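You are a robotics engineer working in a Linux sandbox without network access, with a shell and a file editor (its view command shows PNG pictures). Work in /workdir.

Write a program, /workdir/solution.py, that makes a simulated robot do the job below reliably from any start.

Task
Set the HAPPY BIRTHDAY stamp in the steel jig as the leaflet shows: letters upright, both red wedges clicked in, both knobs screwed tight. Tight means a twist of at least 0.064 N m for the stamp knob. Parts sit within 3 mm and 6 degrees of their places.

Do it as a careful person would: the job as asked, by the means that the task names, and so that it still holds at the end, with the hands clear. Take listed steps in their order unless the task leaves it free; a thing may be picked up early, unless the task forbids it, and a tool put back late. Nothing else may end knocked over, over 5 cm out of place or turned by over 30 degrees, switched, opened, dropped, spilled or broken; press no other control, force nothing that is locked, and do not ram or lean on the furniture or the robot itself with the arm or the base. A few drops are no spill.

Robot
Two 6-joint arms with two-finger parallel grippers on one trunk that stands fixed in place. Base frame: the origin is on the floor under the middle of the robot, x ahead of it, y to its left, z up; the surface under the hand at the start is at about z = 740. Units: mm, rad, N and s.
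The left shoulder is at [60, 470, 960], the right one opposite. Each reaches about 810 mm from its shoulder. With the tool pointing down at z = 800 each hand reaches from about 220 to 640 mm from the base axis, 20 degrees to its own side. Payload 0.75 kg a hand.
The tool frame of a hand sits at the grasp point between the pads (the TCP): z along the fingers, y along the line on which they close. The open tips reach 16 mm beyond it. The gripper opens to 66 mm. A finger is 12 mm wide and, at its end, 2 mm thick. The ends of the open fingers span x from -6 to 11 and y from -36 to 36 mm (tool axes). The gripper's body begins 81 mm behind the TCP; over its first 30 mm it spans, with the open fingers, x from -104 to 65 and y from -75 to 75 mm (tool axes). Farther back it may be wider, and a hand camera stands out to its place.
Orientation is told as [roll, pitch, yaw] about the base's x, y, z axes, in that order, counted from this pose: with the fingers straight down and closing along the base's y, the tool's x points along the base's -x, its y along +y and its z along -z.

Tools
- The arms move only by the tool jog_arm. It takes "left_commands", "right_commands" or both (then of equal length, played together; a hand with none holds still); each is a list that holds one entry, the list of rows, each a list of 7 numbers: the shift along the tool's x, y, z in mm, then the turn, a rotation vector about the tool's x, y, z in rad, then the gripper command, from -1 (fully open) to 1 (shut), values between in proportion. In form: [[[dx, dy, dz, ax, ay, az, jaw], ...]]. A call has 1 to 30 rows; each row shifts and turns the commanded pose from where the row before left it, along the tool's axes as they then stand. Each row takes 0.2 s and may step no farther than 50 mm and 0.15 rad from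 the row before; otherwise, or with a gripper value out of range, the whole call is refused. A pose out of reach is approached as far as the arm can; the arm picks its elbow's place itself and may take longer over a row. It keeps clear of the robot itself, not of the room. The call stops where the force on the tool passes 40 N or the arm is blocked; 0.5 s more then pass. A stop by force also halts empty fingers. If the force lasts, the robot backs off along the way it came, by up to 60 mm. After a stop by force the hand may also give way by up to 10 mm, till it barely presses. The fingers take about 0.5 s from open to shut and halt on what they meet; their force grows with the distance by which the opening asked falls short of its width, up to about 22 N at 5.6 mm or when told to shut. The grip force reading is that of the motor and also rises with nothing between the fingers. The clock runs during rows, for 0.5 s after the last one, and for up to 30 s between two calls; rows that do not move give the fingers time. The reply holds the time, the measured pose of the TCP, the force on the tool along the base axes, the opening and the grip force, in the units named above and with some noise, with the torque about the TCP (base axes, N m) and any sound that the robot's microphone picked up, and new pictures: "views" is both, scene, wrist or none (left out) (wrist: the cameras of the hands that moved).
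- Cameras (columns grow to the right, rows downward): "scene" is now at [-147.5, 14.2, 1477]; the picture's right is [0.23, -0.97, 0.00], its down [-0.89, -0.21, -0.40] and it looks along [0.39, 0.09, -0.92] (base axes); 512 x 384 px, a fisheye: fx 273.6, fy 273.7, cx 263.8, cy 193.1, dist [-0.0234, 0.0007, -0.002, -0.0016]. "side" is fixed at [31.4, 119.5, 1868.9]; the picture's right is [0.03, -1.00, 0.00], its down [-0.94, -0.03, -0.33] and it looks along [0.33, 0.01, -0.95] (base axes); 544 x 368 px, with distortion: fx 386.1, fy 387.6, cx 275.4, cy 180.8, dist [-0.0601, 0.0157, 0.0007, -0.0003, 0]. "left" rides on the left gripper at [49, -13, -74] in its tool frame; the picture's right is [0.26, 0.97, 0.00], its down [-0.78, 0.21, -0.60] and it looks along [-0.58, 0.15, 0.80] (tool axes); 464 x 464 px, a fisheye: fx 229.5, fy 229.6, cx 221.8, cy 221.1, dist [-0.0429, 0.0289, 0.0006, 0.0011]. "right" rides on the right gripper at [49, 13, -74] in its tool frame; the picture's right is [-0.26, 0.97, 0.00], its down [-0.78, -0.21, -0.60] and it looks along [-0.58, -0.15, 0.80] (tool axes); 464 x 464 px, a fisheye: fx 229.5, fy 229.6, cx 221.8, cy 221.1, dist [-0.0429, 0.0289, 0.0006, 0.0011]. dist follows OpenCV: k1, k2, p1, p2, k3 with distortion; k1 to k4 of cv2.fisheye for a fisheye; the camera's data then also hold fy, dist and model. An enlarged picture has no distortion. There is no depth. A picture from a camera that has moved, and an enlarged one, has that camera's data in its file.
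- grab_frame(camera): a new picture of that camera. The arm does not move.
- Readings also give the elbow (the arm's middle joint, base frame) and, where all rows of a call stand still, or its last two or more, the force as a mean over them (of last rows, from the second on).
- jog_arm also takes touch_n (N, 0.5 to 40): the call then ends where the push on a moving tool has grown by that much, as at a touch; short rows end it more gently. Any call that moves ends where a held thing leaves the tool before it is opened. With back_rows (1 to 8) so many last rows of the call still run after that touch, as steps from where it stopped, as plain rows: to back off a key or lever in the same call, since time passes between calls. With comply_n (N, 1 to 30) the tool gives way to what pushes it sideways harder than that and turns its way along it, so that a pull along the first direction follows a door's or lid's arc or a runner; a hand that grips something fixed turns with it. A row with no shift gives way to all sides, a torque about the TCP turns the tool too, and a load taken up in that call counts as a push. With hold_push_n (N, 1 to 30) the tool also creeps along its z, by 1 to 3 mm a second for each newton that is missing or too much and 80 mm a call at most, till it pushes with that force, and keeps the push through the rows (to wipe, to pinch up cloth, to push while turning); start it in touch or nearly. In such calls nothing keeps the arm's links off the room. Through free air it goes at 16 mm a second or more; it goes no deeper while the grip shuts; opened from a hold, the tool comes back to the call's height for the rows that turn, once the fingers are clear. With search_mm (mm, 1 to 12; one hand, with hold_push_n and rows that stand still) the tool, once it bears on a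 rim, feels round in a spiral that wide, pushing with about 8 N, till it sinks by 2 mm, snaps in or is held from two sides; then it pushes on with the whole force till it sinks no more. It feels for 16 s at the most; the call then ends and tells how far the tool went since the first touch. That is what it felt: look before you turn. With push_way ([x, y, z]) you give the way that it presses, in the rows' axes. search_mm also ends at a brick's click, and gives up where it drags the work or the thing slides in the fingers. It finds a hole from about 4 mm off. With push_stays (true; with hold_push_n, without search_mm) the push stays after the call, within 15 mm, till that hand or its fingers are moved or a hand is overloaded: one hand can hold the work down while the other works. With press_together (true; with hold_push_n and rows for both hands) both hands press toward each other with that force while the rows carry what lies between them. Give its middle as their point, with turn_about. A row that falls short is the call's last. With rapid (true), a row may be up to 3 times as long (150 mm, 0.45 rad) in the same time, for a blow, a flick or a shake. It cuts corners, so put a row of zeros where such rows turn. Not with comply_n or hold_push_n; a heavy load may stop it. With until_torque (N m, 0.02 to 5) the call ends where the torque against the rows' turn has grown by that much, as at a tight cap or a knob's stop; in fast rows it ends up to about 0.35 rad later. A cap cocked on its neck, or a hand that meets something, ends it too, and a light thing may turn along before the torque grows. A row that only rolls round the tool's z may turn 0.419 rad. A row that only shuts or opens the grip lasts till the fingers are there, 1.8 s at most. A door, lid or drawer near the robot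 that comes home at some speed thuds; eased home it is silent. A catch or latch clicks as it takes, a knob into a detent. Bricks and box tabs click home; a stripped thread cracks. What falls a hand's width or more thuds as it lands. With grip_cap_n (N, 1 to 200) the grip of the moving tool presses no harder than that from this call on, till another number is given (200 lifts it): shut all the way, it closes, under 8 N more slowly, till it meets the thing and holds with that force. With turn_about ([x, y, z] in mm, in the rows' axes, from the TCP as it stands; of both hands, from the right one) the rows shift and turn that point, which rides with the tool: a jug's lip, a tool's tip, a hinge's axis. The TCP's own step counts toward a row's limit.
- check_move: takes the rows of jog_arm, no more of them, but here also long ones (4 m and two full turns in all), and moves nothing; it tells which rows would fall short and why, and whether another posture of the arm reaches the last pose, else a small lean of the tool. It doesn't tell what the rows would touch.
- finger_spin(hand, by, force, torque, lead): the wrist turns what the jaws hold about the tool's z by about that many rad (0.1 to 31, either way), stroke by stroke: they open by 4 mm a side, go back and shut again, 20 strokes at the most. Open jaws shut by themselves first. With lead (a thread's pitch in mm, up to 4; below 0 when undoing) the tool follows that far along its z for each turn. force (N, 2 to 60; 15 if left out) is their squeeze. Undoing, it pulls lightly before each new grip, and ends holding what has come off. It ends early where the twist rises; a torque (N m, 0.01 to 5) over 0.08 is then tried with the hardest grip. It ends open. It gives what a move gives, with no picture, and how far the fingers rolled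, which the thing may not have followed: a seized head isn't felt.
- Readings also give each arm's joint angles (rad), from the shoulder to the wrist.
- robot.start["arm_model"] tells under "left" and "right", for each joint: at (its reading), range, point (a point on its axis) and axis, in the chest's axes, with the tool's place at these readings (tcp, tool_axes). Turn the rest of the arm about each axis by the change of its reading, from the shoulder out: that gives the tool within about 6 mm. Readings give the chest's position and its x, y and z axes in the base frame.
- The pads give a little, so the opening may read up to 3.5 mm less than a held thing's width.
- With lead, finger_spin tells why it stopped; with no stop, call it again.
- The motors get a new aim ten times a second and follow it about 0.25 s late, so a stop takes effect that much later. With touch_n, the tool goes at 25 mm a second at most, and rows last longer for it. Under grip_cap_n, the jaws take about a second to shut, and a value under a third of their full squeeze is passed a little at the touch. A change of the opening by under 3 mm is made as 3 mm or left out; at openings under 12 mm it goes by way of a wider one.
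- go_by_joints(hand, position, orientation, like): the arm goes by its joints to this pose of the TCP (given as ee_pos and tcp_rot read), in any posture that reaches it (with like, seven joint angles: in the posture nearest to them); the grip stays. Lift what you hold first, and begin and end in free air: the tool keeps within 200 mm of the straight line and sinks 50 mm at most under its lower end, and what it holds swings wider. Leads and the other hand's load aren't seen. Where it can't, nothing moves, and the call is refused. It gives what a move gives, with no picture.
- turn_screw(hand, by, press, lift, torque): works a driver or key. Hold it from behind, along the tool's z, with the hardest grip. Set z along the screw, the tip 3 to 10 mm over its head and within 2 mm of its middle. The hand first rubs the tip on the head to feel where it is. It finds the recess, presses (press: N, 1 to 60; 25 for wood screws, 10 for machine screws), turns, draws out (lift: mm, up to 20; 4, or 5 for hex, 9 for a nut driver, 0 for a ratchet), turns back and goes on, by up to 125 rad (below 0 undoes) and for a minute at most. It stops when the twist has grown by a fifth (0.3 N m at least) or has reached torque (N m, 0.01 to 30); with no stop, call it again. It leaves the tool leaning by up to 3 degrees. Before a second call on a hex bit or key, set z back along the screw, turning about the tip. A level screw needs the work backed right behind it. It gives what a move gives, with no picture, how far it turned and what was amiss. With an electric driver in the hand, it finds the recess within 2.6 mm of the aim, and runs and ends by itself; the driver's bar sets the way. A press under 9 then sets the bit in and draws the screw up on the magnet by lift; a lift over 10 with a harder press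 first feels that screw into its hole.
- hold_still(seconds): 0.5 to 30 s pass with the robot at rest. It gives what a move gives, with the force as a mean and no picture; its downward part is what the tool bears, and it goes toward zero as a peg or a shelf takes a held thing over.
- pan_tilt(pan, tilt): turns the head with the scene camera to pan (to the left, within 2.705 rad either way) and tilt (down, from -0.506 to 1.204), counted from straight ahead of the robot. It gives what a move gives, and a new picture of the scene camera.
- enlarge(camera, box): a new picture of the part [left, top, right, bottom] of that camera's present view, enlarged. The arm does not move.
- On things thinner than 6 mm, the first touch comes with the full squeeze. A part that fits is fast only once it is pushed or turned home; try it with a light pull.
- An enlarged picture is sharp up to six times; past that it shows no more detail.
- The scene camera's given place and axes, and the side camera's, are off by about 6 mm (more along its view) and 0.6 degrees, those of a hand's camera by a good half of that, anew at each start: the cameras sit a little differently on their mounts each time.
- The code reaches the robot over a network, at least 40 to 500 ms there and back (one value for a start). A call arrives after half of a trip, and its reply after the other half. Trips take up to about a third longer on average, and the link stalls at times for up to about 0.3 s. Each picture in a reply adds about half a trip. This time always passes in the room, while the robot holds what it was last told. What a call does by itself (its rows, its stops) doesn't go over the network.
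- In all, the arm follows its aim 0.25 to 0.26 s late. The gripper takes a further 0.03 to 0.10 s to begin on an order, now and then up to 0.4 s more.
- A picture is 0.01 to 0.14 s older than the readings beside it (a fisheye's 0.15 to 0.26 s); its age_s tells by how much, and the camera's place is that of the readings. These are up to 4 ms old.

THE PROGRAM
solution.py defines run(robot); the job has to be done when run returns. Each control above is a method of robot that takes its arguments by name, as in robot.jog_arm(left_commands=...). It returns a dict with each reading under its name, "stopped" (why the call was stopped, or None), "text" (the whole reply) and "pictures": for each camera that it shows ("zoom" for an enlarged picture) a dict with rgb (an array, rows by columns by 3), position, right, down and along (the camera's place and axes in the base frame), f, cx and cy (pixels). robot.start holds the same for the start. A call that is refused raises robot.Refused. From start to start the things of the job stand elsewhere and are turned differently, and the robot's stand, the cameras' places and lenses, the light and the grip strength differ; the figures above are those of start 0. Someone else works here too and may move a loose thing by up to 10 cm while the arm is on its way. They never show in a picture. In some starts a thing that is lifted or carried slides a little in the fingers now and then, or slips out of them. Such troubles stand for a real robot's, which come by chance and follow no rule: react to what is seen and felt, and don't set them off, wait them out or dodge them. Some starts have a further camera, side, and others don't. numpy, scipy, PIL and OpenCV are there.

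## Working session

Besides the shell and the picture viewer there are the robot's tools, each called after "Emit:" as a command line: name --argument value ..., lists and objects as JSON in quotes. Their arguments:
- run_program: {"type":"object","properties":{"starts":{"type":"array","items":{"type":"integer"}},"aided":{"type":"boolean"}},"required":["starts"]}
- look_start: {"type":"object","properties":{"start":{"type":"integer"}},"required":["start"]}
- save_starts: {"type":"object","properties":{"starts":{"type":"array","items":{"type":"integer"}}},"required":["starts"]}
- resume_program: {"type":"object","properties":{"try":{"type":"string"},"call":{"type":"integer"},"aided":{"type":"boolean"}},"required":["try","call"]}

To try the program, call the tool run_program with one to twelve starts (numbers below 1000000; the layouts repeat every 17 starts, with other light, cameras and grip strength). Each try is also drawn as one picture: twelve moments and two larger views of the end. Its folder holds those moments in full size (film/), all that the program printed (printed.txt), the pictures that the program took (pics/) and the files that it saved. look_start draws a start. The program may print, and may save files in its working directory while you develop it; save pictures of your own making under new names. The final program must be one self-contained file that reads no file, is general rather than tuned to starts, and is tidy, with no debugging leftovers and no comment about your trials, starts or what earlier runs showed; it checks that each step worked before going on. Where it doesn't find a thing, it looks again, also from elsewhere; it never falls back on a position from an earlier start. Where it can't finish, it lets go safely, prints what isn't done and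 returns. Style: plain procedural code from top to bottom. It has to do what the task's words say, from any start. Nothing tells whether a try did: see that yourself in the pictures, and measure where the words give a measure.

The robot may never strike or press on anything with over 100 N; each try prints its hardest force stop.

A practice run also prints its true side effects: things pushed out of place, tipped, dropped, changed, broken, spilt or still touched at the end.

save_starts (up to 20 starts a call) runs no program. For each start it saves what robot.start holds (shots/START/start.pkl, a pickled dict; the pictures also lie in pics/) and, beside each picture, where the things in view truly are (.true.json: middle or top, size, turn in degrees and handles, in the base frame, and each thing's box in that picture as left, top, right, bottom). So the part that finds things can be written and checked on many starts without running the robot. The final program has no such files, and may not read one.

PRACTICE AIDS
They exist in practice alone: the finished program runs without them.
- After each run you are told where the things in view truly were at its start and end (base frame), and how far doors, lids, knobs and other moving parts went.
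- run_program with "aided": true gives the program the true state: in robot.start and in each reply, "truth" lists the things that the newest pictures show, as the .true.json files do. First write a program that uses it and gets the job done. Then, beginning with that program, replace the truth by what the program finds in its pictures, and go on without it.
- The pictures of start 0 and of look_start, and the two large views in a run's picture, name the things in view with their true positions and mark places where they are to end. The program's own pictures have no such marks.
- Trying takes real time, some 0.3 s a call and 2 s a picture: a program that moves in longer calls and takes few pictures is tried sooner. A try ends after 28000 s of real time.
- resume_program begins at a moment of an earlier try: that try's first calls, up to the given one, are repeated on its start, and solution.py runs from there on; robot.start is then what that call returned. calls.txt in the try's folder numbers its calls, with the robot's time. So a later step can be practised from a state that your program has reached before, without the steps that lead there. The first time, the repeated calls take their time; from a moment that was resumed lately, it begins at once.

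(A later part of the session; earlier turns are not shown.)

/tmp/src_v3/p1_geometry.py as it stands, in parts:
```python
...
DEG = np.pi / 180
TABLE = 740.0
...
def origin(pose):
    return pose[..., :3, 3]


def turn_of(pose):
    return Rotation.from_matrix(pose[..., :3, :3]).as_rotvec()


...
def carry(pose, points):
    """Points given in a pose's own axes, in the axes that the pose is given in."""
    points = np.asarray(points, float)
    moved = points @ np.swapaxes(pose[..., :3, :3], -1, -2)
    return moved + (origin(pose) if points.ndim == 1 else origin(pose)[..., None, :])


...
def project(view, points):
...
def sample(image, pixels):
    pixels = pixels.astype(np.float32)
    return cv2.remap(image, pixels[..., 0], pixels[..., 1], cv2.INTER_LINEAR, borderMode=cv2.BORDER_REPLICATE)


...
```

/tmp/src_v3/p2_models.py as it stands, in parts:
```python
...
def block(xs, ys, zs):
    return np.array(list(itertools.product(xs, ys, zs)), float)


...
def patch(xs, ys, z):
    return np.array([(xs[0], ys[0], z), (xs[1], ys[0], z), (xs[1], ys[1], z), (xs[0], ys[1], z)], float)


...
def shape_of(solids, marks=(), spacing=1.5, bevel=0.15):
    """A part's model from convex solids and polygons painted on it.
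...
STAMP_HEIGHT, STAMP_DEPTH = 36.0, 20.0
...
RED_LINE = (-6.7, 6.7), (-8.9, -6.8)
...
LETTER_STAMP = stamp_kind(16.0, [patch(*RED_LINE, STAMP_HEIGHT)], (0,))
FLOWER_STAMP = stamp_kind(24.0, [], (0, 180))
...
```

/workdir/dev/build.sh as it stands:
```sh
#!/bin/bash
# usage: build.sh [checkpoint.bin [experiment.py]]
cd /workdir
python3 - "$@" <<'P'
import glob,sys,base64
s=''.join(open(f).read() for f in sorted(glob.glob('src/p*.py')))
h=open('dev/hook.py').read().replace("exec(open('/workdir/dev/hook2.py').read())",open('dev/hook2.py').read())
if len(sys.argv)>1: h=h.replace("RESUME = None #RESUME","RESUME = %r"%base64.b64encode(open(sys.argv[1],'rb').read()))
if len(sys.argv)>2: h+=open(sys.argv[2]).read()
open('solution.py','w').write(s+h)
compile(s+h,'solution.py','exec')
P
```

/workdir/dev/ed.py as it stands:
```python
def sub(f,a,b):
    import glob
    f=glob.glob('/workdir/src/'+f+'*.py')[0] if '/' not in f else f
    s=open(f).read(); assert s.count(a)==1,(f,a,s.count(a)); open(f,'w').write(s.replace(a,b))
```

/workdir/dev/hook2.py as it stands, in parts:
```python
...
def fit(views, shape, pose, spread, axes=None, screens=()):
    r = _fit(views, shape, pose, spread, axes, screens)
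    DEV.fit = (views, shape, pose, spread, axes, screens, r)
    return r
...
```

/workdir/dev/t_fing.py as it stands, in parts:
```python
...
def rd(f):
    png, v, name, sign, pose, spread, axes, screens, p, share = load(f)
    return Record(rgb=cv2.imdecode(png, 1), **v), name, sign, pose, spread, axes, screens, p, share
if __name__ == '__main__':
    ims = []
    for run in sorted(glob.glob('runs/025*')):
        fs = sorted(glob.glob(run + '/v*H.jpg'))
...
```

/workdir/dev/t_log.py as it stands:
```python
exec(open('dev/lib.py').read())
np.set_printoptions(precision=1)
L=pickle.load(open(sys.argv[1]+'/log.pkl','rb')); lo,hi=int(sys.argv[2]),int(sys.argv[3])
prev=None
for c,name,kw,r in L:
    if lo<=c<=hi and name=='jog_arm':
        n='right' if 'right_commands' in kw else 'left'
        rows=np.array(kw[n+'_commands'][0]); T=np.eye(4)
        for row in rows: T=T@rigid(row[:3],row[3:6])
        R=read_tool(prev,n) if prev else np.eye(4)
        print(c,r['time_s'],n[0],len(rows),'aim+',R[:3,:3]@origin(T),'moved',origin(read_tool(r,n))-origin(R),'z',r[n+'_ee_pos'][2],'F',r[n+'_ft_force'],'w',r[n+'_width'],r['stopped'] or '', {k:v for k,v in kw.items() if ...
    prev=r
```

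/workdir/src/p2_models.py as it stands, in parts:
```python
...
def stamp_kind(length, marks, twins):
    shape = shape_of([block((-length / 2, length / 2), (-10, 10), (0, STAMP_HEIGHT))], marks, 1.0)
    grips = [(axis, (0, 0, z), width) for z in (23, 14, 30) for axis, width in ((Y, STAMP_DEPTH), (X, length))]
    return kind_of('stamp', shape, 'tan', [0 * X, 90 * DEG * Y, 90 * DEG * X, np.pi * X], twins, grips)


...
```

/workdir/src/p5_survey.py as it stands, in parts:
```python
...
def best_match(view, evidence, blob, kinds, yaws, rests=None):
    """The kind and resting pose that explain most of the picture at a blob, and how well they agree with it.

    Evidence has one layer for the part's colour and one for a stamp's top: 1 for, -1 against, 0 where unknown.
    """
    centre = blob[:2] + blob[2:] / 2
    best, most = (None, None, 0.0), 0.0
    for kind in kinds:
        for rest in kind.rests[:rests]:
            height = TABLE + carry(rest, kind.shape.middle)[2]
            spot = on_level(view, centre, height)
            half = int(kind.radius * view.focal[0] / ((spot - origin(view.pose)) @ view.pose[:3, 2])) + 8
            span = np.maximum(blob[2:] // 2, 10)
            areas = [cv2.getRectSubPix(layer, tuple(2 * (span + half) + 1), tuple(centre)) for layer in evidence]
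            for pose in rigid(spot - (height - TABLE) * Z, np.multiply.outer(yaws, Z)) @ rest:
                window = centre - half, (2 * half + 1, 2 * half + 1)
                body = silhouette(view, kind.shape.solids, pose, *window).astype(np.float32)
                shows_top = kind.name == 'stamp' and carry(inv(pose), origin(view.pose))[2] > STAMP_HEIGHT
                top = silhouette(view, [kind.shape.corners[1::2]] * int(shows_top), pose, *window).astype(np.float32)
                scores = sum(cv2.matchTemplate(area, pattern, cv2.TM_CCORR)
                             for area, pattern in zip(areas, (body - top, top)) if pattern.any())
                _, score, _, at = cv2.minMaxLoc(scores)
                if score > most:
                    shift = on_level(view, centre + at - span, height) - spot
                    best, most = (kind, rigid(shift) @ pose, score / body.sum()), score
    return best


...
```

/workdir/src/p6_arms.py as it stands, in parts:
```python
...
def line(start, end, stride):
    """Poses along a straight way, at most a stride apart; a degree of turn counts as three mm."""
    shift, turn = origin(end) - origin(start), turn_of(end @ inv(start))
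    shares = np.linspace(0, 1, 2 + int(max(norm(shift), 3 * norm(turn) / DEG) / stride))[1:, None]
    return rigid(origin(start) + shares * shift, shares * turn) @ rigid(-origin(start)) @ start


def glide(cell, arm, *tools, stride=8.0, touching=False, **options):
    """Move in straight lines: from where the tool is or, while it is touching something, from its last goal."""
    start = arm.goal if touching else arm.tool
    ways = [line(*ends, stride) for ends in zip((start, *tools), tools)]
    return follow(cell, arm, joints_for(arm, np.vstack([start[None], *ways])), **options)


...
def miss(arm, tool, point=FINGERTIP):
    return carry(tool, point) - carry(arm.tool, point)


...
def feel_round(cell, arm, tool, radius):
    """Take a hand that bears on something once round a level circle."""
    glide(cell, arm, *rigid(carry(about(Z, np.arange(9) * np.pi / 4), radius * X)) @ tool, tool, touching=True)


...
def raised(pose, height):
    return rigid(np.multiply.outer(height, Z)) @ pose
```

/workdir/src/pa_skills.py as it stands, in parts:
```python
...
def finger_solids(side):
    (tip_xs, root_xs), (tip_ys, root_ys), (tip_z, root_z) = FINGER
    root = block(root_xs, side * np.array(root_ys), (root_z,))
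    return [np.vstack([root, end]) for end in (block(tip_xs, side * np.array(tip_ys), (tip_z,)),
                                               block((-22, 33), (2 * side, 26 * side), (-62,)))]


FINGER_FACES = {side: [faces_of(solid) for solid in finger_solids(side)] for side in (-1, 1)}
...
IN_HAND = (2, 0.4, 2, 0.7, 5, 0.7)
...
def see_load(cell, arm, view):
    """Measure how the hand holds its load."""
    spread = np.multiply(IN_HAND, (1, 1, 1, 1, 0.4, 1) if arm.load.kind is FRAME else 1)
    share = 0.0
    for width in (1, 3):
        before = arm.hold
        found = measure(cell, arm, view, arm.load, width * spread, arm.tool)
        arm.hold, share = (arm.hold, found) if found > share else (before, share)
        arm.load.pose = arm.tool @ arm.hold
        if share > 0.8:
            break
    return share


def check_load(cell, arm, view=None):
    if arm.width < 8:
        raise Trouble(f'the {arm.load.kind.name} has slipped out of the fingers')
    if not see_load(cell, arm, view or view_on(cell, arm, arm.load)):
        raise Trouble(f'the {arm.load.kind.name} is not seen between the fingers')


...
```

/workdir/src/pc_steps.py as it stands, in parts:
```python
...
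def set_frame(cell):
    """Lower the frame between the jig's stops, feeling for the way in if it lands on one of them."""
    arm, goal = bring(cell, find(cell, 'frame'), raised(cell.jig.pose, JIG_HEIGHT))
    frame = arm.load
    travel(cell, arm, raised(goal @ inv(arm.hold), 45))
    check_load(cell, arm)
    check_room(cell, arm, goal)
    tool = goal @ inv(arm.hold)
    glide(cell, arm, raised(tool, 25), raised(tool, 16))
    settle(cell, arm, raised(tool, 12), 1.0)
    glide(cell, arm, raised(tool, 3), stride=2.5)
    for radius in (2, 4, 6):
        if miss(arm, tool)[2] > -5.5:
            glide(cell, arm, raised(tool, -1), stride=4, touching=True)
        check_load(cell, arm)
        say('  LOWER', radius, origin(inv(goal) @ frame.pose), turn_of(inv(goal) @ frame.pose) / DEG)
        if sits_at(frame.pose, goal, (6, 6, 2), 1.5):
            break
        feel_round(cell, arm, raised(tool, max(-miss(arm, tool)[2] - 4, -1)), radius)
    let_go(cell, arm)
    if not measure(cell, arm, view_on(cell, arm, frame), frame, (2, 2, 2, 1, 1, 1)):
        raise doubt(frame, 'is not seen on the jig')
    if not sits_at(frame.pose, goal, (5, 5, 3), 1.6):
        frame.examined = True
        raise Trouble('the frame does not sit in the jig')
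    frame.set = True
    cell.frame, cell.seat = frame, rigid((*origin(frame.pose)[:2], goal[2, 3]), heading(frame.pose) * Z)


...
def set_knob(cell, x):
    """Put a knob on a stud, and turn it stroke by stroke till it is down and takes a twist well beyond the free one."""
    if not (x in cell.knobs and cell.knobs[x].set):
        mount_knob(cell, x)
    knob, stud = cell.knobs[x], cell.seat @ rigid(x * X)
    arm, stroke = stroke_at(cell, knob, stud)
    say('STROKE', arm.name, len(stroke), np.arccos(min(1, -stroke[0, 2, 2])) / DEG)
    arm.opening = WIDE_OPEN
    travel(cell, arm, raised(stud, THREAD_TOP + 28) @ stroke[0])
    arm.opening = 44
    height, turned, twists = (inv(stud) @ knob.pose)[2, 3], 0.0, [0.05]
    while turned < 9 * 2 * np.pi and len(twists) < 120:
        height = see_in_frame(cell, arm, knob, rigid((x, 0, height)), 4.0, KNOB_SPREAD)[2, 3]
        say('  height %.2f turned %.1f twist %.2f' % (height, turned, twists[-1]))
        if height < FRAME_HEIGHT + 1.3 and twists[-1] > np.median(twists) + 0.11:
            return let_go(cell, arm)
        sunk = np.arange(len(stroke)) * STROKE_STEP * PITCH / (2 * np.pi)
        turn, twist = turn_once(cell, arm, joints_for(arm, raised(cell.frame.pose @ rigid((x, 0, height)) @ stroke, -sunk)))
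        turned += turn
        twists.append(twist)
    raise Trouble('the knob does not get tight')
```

View /tmp/m.png

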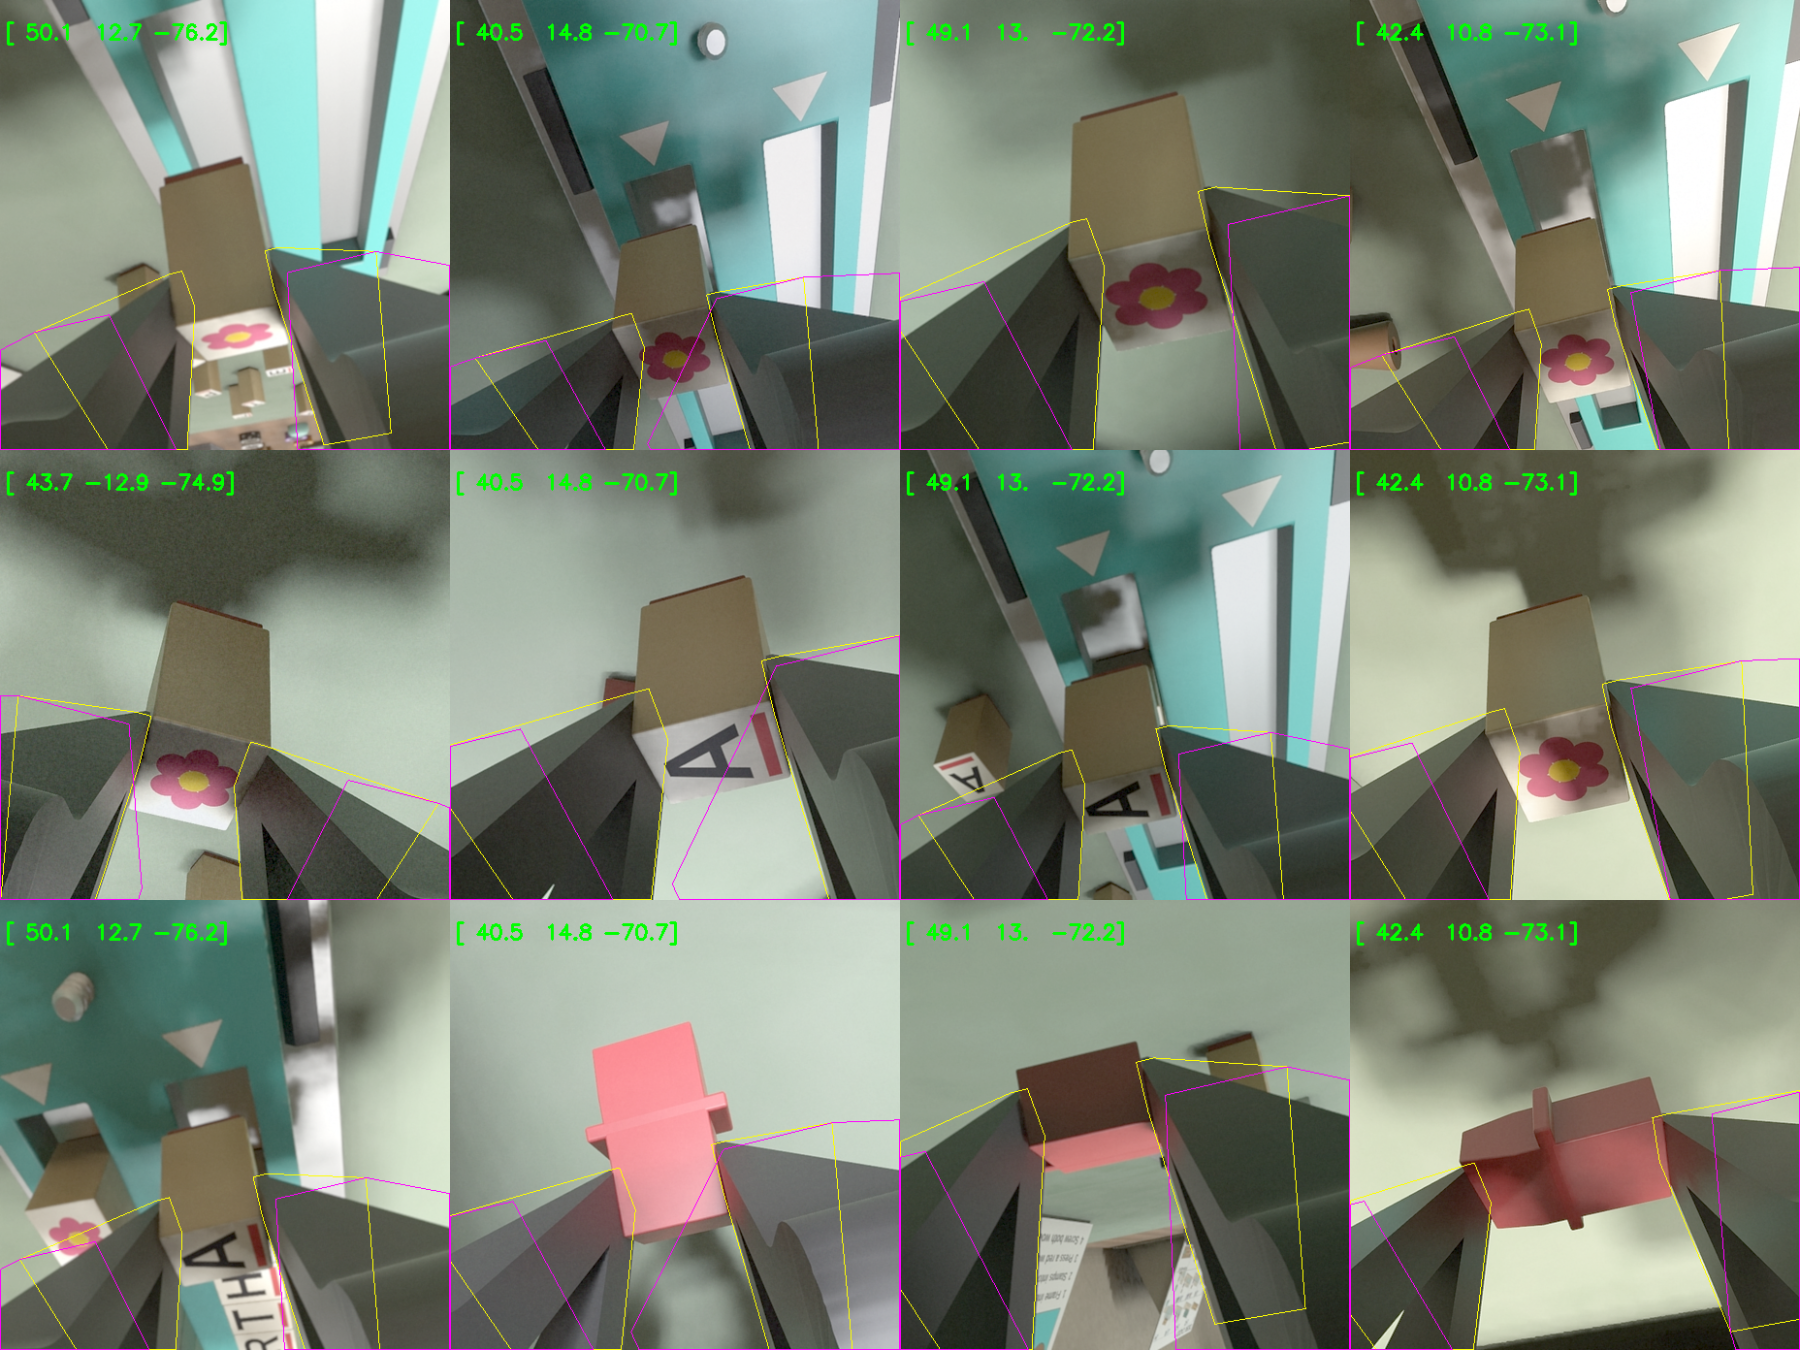

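```bash
cd /workdir && python3 - <<'P'
exec(open('dev/ed.py').read())
sub('pa','block((-22, 33), (2 * side, 26 * side), (-62,))','block((-22, 33), (9 * side, 26 * side), (-62,))')
P
cat > dev/t_pad.py <<'E'
exec(open('/workdir/dev/t_fing.py').read().split("if __name__")[0])
# rectify the side face that the camera sees best, from a fit of the top only
top = shape_of([block((-8, 8), (-10, 10), (8, 36))], [patch(*RED_LINE, STAMP_HEIGHT)], 1.0)
keep = top.points[:, 2] > 9
for k in ('points', 'ways', 'first', 'second', 'sharp'): setattr(top, k, getattr(top, k)[keep])
ims = []
for run in sorted(glob.glob('runs/025*')):
    fs = [f for f in sorted(glob.glob(run + '/v*_stamp?.jpg')) if not f.endswith('stampf.jpg')]
    n = 0
    for f in fs:
        view, name, sign, pose, spread, axes, screens, p, share = rd(run + '/f' + f.split('/v')[1][:8] + '.pkl')
        if p[2, 3] > TABLE + 4 or share < 0.85: continue
        q, s = fit([view], top, p, (1, 1, 1, .1, .1, 1), None, screens)
        eye = carry(inv(q), origin(view.pose))
        u, z = np.meshgrid(np.arange(-14, 14, 0.1), np.arange(14, -8, -0.1))
        if abs(eye[0]) > abs(eye[1]): pts = np.stack([np.full_like(u, 8 * np.sign(eye[0])), u, z], -1); out = abs(eye[0]) - 8
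        else: pts = np.stack([u, np.full_like(u, 10 * np.sign(eye[1])), z], -1); out = abs(eye[1]) - 10
        if out / eye[2] < 0.35: continue
        im = sample((255 * (view.rgb[..., ::-1] / 255.) ** 0.55).astype(np.uint8), project(view, carry(q, pts))).copy()
        for zz in range(-2, 6, 2): cv2.line(im, (0, 140 - 10 * zz), (30 if zz else 60, 140 - 10 * zz), (0, 255, 255), 1)
        cv2.putText(im, 'slope %.2f z %.1f' % (out / eye[2], q[2, 3] - TABLE), (5, 20), 0, 0.6, (0, 255, 0), 1)
        ims.append(im); n += 1
        if n == 6: break
ims = ims[:len(ims) // 6 * 6]
cv2.imwrite('/tmp/m.png', np.vstack([np.hstack(ims[k:k + 6]) for k in range(0, len(ims), 6)]))
E
python3 dev/t_pad.py
```

```text
(no output)
```

View /tmp/m.png

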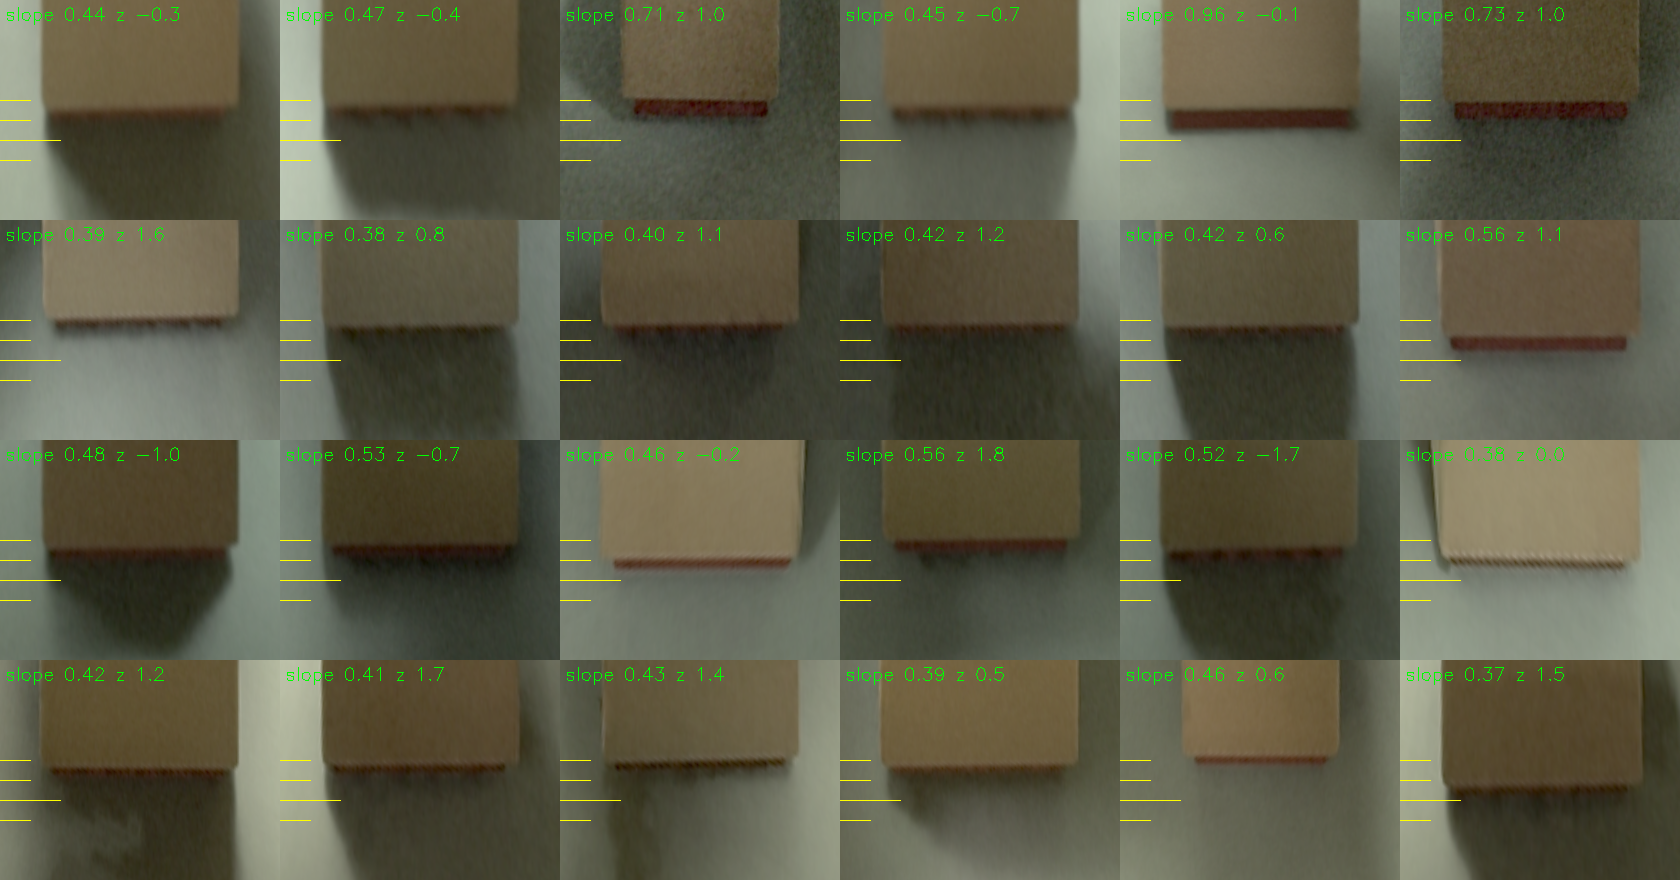

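```bash
cd /workdir && python3 - <<'P'
exec(open('dev/ed.py').read())
sub('p2','''    shape = shape_of([block((-length / 2, length / 2), (-10, 10), (0, STAMP_HEIGHT))], marks, 1.0)
''','''    wood = block((-length / 2, length / 2), (-10, 10), (3, STAMP_HEIGHT))
    rubber = block((1 - length / 2, length / 2 - 1), (-9, 9), (0, 3))
    shape = shape_of([wood, rubber], marks, 1.0)
''')
sub('p5',"[kind.shape.corners[1::2]] * int(shows_top)","[kind.shape.solids[0][1::2]] * int(shows_top)")
P
cat > dev/t_hold.py <<'E'
exec(open('/workdir/dev/t_fing.py').read().split("if __name__")[0])
import re
for run in sorted(glob.glob(sys.argv[1] + '*')):
    groups, cur = [], None
    for f in sorted(glob.glob(run + '/v*.jpg')):
        tag = f[:-4].split('_')[-1]
        if re.fullmatch('stamp.', tag): cur = None
        if not re.fullmatch('stamp.H', tag): continue
        if cur is None: cur = []; groups.append(cur)
        cur.append(rd(run + '/f' + f.split('/v')[1][:8] + '.pkl'))
    old, new, first_old, first_new, shares = [], [], [], [], []
    for g in groups:
        kind = FLOWER_STAMP if g[0][2] == '*' else LETTER_STAMP
        hold = hold0 = inv(g[0][5]) @ g[0][3]; H = []
        for view, name, sign, pose, spread, axes, screens, p, share in g:
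            scr = [(faces, screens[2 * k][1], 0.7) for k, side in enumerate((-1, 1)) for faces in FINGER_FACES[side]]
            q, s = fit([view], kind.shape, axes @ hold, IN_HAND, axes, scr)
            hold = inv(axes) @ q; H.append((inv(axes) @ p, hold)); shares.append((share, s))
        d = lambda a, b: np.r_[origin(a) - origin(b), turn_of(a @ inv(b)) / DEG]
        first_old.append(d(H[0][0], hold0)); first_new.append(d(H[0][1], hold0))
        for a, b in zip(H, H[1:]): old.append(d(b[0], a[0])); new.append(d(b[1], a[1]))
    print(run, len(old), 'shares', np.mean(shares, 0), np.min(shares, 0))
    for n, x in (('old', old), ('new', new), ('first old', first_old), ('first new', first_new)):
        print('  %10s mean' % n, np.mean(x, 0), 'mad', np.median(np.abs(x - np.median(x, 0)), 0) * 1.48, 'max', np.abs(x).max(0))
E
time python3 dev/t_hold.py runs/025
```

```text
runs/025_start101 86 shares [0.76 0.77] [0.61 0.57]
         old mean [-0.02 -0.02  0.11  0.01 -0.   -0.03] mad [0.13 0.07 0.24 0.2  0.31 0.29] max [3.62 1.68 1.97 3.   6.49 1.95]
         new mean [-0.03  0.    0.09 -0.04 -0.09 -0.05] mad [0.04 0.07 0.09 0.14 0.12 0.15] max [3.89 0.73 3.74 1.42 5.65 1.1 ]
   first old mean [-0.92 -0.04  0.24  0.14 -1.34  0.18] mad [1.34 0.31 0.46 0.49 1.98 0.43] max [2.66 1.08 2.1  1.56 3.81 1.13]
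   first new mean [-0.1   0.09  0.11 -0.02  0.23  0.07] mad [0.77 0.29 0.64 0.46 0.58 0.44] max [1.51 0.81 2.25 1.44 2.01 0.9 ]
runs/025_start102 73 shares [0.85 0.84] [0.69 0.67]
         old mean [ 0.08 -0.01 -0.31 -0.   -0.27 -0.19] mad [0.33 0.32 0.51 0.47 0.63 0.59] max [2.98 0.96 7.44 3.22 6.38 2.38]
         new mean [ 0.02 -0.01 -0.04 -0.02 -0.07 -0.03] mad [0.19 0.15 0.17 0.21 0.2  0.14] max [1.99 0.55 2.07 1.01 4.08 0.64]
   first old mean [-1.01  0.33 -1.7   0.18 -1.58 -0.2 ] mad [0.86 0.25 1.   0.7  0.91 0.6 ] max [3.31 1.25 4.61 2.36 6.18 1.34]
   first new mean [-0.31  0.37 -0.31 -0.31  0.42  0.05] mad [0.69 0.27 0.85 0.52 0.5  0.31] max [1.82 1.24 1.63 1.82 4.02 1.43]
runs/025_start103 73 shares [0.8  0.84] [0.56 0.74]
         old mean [ 0.04  0.06 -0.08 -0.15 -0.01 -0.08] mad [0.32 0.14 0.23 0.28 0.85 0.33] max [2.08 1.77 4.9  3.79 7.93 1.5 ]
         new mean [ 0.06  0.05 -0.04 -0.11  0.01 -0.09] mad [0.06 0.05 0.09 0.12 0.13 0.14] max [2.13 0.99 0.88 1.72 3.49 0.86]
   first old mean [-0.9   0.24 -0.32 -0.05 -1.26  0.06] mad [0.9  0.33 1.09 0.54 1.2  0.63] max [4.03 0.97 3.06 1.56 5.21 1.26]
   first new mean [ 0.04  0.29 -0.26 -0.05  0.39  0.12] mad [0.83 0.28 1.01 0.56 0.43 0.43] max [2.14 0.85 2.33 1.2  1.6  1.2 ]
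runs/025_start104 61 shares [0.82 0.87] [0.63 0.73]
         old mean [-0.01  0.04  0.03 -0.09 -0.07 -0.13] mad [0.42 0.1  0.35 0.18 0.82 0.29] max [2.64 0.83 1.84 1.15 4.85 0.83]
         new mean [ 0.04  0.04  0.03 -0.06  0.03 -0.05] mad [0.09 0.09 0.1  0.12 0.1  0.12] max [1.19 0.66 0.64 0.92 1.49 0.52]
   first old mean [-0.38  0.17 -0.06 -0.07 -0.42 -0.01] mad [1.09 0.14 0.88 0.29 1.39 0.47] max [2.02 0.65 1.59 0.99 3.93 1.  ]
   first new mean [ 0.09  0.19 -0.13 -0.11  0.38 -0.08] mad [0.68 0.16 0.73 0.3  0.81 0.4 ] max [2.32 0.72 1.37 1.08 2.2  1.  ]
real	0m14.078s
user	0m24.735s
sys	0m1.441s
```

```bash
cd /workdir && cat > dev/pl.sh <<'E'
#!/bin/bash
awk -v lo=$2 -v hi=$3 '{split($1,a,"["); n=a[2]+0; if (n>=lo && n<=hi) print}' runs/$1*/printed.txt | cut -c1-${W:-190}
E
chmod +x dev/pl.sh; dev/pl.sh 025_start102 600 640; python3 dev/t_log.py 025_start102 612 620; dev/pl.sh 025_start103 460 495;  python3 dev/t_log.py 025_start103 470 478; dev/pl.sh 025_start101 328 342; dev/pl.sh 025_start104 305 320
```

```text
[602 1079s]   fit r frame share 0.94 [0.15 1.15 0.23] [-0.1   0.23 -0.04] z 8.4 w 65.8
[602 1079s]   fit r stampR share 0.82 [-0.01 -0.21  0.35] [-0.79  0.78  0.3 ] z 8.9 w 65.8
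[602 1079s]   IN FRAME [-0.25 -0.46  0.35] [-0.79  0.78  0.3 ]
[602 1079s] STEP 14 set_stamp -21.0 3
[602 1079s] PLAN stamp T [407. 212.] ('left', 'tilt 0', np.float64(20.0), 4.5, False, array([293.,  69.]), 5.9)
[605 1089s]   fit l stampT share 0.83 [ 0.75  0.44 -0.07] [-0.89 -1.16  1.44] z -0.0 w 65.9
[612 1099s]   fit l stampTH share 0.83 [ 0.72  0.19 -0.93] [-0.27 -0.57  0.03] z 31.2 w 18.8
[614 1104s]   fit l stampTH share 0.78 [ 0.55 -0.06  0.35] [ 0.32  1.83 -0.44] z 32.6 w 18.8
[614 1104s]   fit l stampTH share 0.85 [ 2.08 -1.44 -7.41] [-3.22 -3.   -0.48] z 40.0 w 18.8
[618 1110s] TROUBLE the left hand does not get where it is sent 
[620 1113s]     glide 1 miss [ 4.49 -3.88  7.16] [-0.88 -0.57  0.22] [0.1, 1.1, -6.4]
[620 1113s]   ASIDE stamp
[621 1113s]   fit l stampTH share 0.90 [-1.31  0.49  0.94] [-0.31 -2.85  0.23] z 30.0 w 19.0
[627 1122s]     settle 4 [-0.8   0.71 -2.79] [ 0.31  0.14 -0.13]
[640 1136s] survey {'leaflet': 0, 'jig': 0, 'frame': 0, 'wedge': 2, 'knob': 2} ADEHKLTY []
[640 1136s] PLAN stamp T [321.  61.] ('right', 'tilt 15', np.float64(20.0), 4.5, True, array([433., -90.]), 3.5)
[467 1007s]     settle 6 [-1.2   0.12 -0.12] [0.01 0.25 0.02]
[470 1011s]   fit l stampRH share 0.75 [ 0.12  0.39 -0.53] [ 0.44  2.07 -0.68] z 28.8 w 19.0
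[470 1011s]   fit l stampRH share 0.78 [ 1.96 -1.15 -5.  ] [-3.79 -7.93 -0.53] z 33.7 w 19.0
[472 1018s]   fit l stampRH share 0.79 [-0.03  0.05 -0.18] [ 0.   -0.06 -0.06] z 35.7 w 19.0
[472 1018s]   fit l stampRH share 0.79 [-0.  0. -0.] [-0.01 -0.02 -0.04] z 35.7 w 19.0
[476 1026s] TROUBLE the left hand does not get where it is sent 
[478 1030s]     glide 1 miss [ 0.5  -1.93  8.3 ] [-0.31 -0.02  0.22] [1.6, -2.3, -5.8]
[478 1030s]   ASIDE stamp
[479 1030s]   fit l stampRH share 0.77 [ 0.05  0.79 -0.71] [-0.18  6.02 -0.22] z 28.6 w 19.0
[479 1030s]   fit l stampRH share 0.77 [-0.05  0.04  0.1 ] [ 0.    0.03 -0.19] z 28.5 w 19.0
[486 1045s]     settle 5 [-0.46  1.89 -2.26] [0.21 0.06 0.32]
[328 747s]   fit r frame share 0.85 [-0.19  0.89 -0.6 ] [-0.07 -0.39  0.01] z 7.3 w 65.7
[328 747s]   fit r stampY share 0.55 [0.84 0.23 0.81] [-0.73 -0.66 -0.21] z 8.3 w 65.7
[328 747s]   IN FRAME [ 1.04 -0.    0.82] [-0.73 -0.66 -0.21]
[328 747s] STEP 10 set_stamp 21.0 6
[328 747s] PLAN stamp * [584.  56.] ('left', 'tilt 30', np.float64(20.0), 4.5, False, array([323., -17.]), 6.2)
[331 759s]   fit l stampf share 0.00 [-0.64 -0.68  0.15] [ 0.01 -0.05  0.21] z 0.1 w 65.7
[331 759s] TROUBLE the stamp is not as it was seen 
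[339 766s] survey {'leaflet': 0, 'jig': 0, 'frame': 0, 'wedge': 2, 'knob': 2} *ABDEHIKLRTY []
[339 766s] PLAN stamp * [578. 140.] ('left', 'tilt 20', np.float64(20.0), 4.5, False, array([306., -58.]), 5.8)
[341 782s]   fit l stampf share 0.81 [ 0.6  -0.86  0.11] [ 0.31 -0.5   1.6 ] z 0.1 w 65.7
[305 592s]   fit r frame share 0.85 [0.38 1.91 0.47] [-0.18 -0.15  0.03] z 8.6 w 65.8
[305 592s]   fit r stampY share 0.73 [1.72 0.3  1.43] [-0.15  0.87 -1.37] z 10.2 w 65.8
[305 592s]   IN FRAME [1.44 0.25 1.43] [-0.15  0.87 -1.37]
[305 592s] STEP 10 set_stamp 21.0 6
[305 592s] PLAN stamp * [547. 402.] ('left', 'tilt 5', np.float64(20.0), 4.5, False, array([308., -13.]), 5.9)
[308 602s]   fit l stampf share 0.01 [-0.39 -0.64 -0.09] [-0.   -0.    0.15] z -0.1 w 65.8
[308 602s] TROUBLE the stamp is not as it was seen 
[316 606s] survey {'leaflet': 0, 'jig': 0, 'frame': 0, 'wedge': 2, 'knob': 2} *ABDEHIKLRTY []
[316 606s] PLAN stamp * [569. 336.] ('left', 'tilt 10', np.float64(20.0), 4.5, False, array([301., -19.]), 5.9)
[318 617s]   fit l stampf share 0.97 [0.27 0.07 0.09] [ 0.02 -1.07 -0.35] z 0.1 w 65.8Traceback (most recent call last):
  File "/workdir/dev/t_log.py", line 3, in <module>
    L=pickle.load(open(sys.argv[1]+'/log.pkl','rb')); lo,hi=int(sys.argv[2]),int(sys.argv[3])
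                  ~~~~^^^^^^^^^^^^^^^^^^^^^^^^^^^^^
FileNotFoundError: [Errno 2] No such file or directory: '025_start102/log.pkl'
Traceback (most recent call last):
  File "/workdir/dev/t_log.py", line 3, in <module>
    L=pickle.load(open(sys.argv[1]+'/log.pkl','rb')); lo,hi=int(sys.argv[2]),int(sys.argv[3])
                  ~~~~^^^^^^^^^^^^^^^^^^^^^^^^^^^^^
FileNotFoundError: [Errno 2] No such file or directory: '025_start103/log.pkl'
```

```bash
cd /workdir && python3 - <<'P'
exec(open('dev/ed.py').read())
sub('pa','(arm.hold, found) if found > share else','(arm.hold, found) if found > share + 0.1 else')
sub('pc','''    for radius in (2, 4, 6):
        if miss(arm, tool)[2] > -5.5:
            glide(cell, arm, raised(tool, -1), stride=4, touching=True)
        check_load(cell, arm)
''','''    for radius in (0, 2, 4, 6):
        feel_round(cell, arm, raised(tool, max(-miss(arm, tool)[2] - 7, -1)), radius)
        check_load(cell, arm)
''')
sub('pc','''            break
        feel_round(cell, arm, raised(tool, max(-miss(arm, tool)[2] - 4, -1)), radius)
''','''            break
''')
sub('pc','and twists[-1] > np.median(twists) + 0.11:','and np.median(twists[-3:]) > np.median(twists) + 0.11:')
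sub('pc','till it is down and takes a twist well beyond the free one."""','till it is down and has twice taken a firm twist."""')
P
dev/build.sh; rm -rf runs/01[0-9]_* runs/02[0-2]_*
```

```text
(no output)
```

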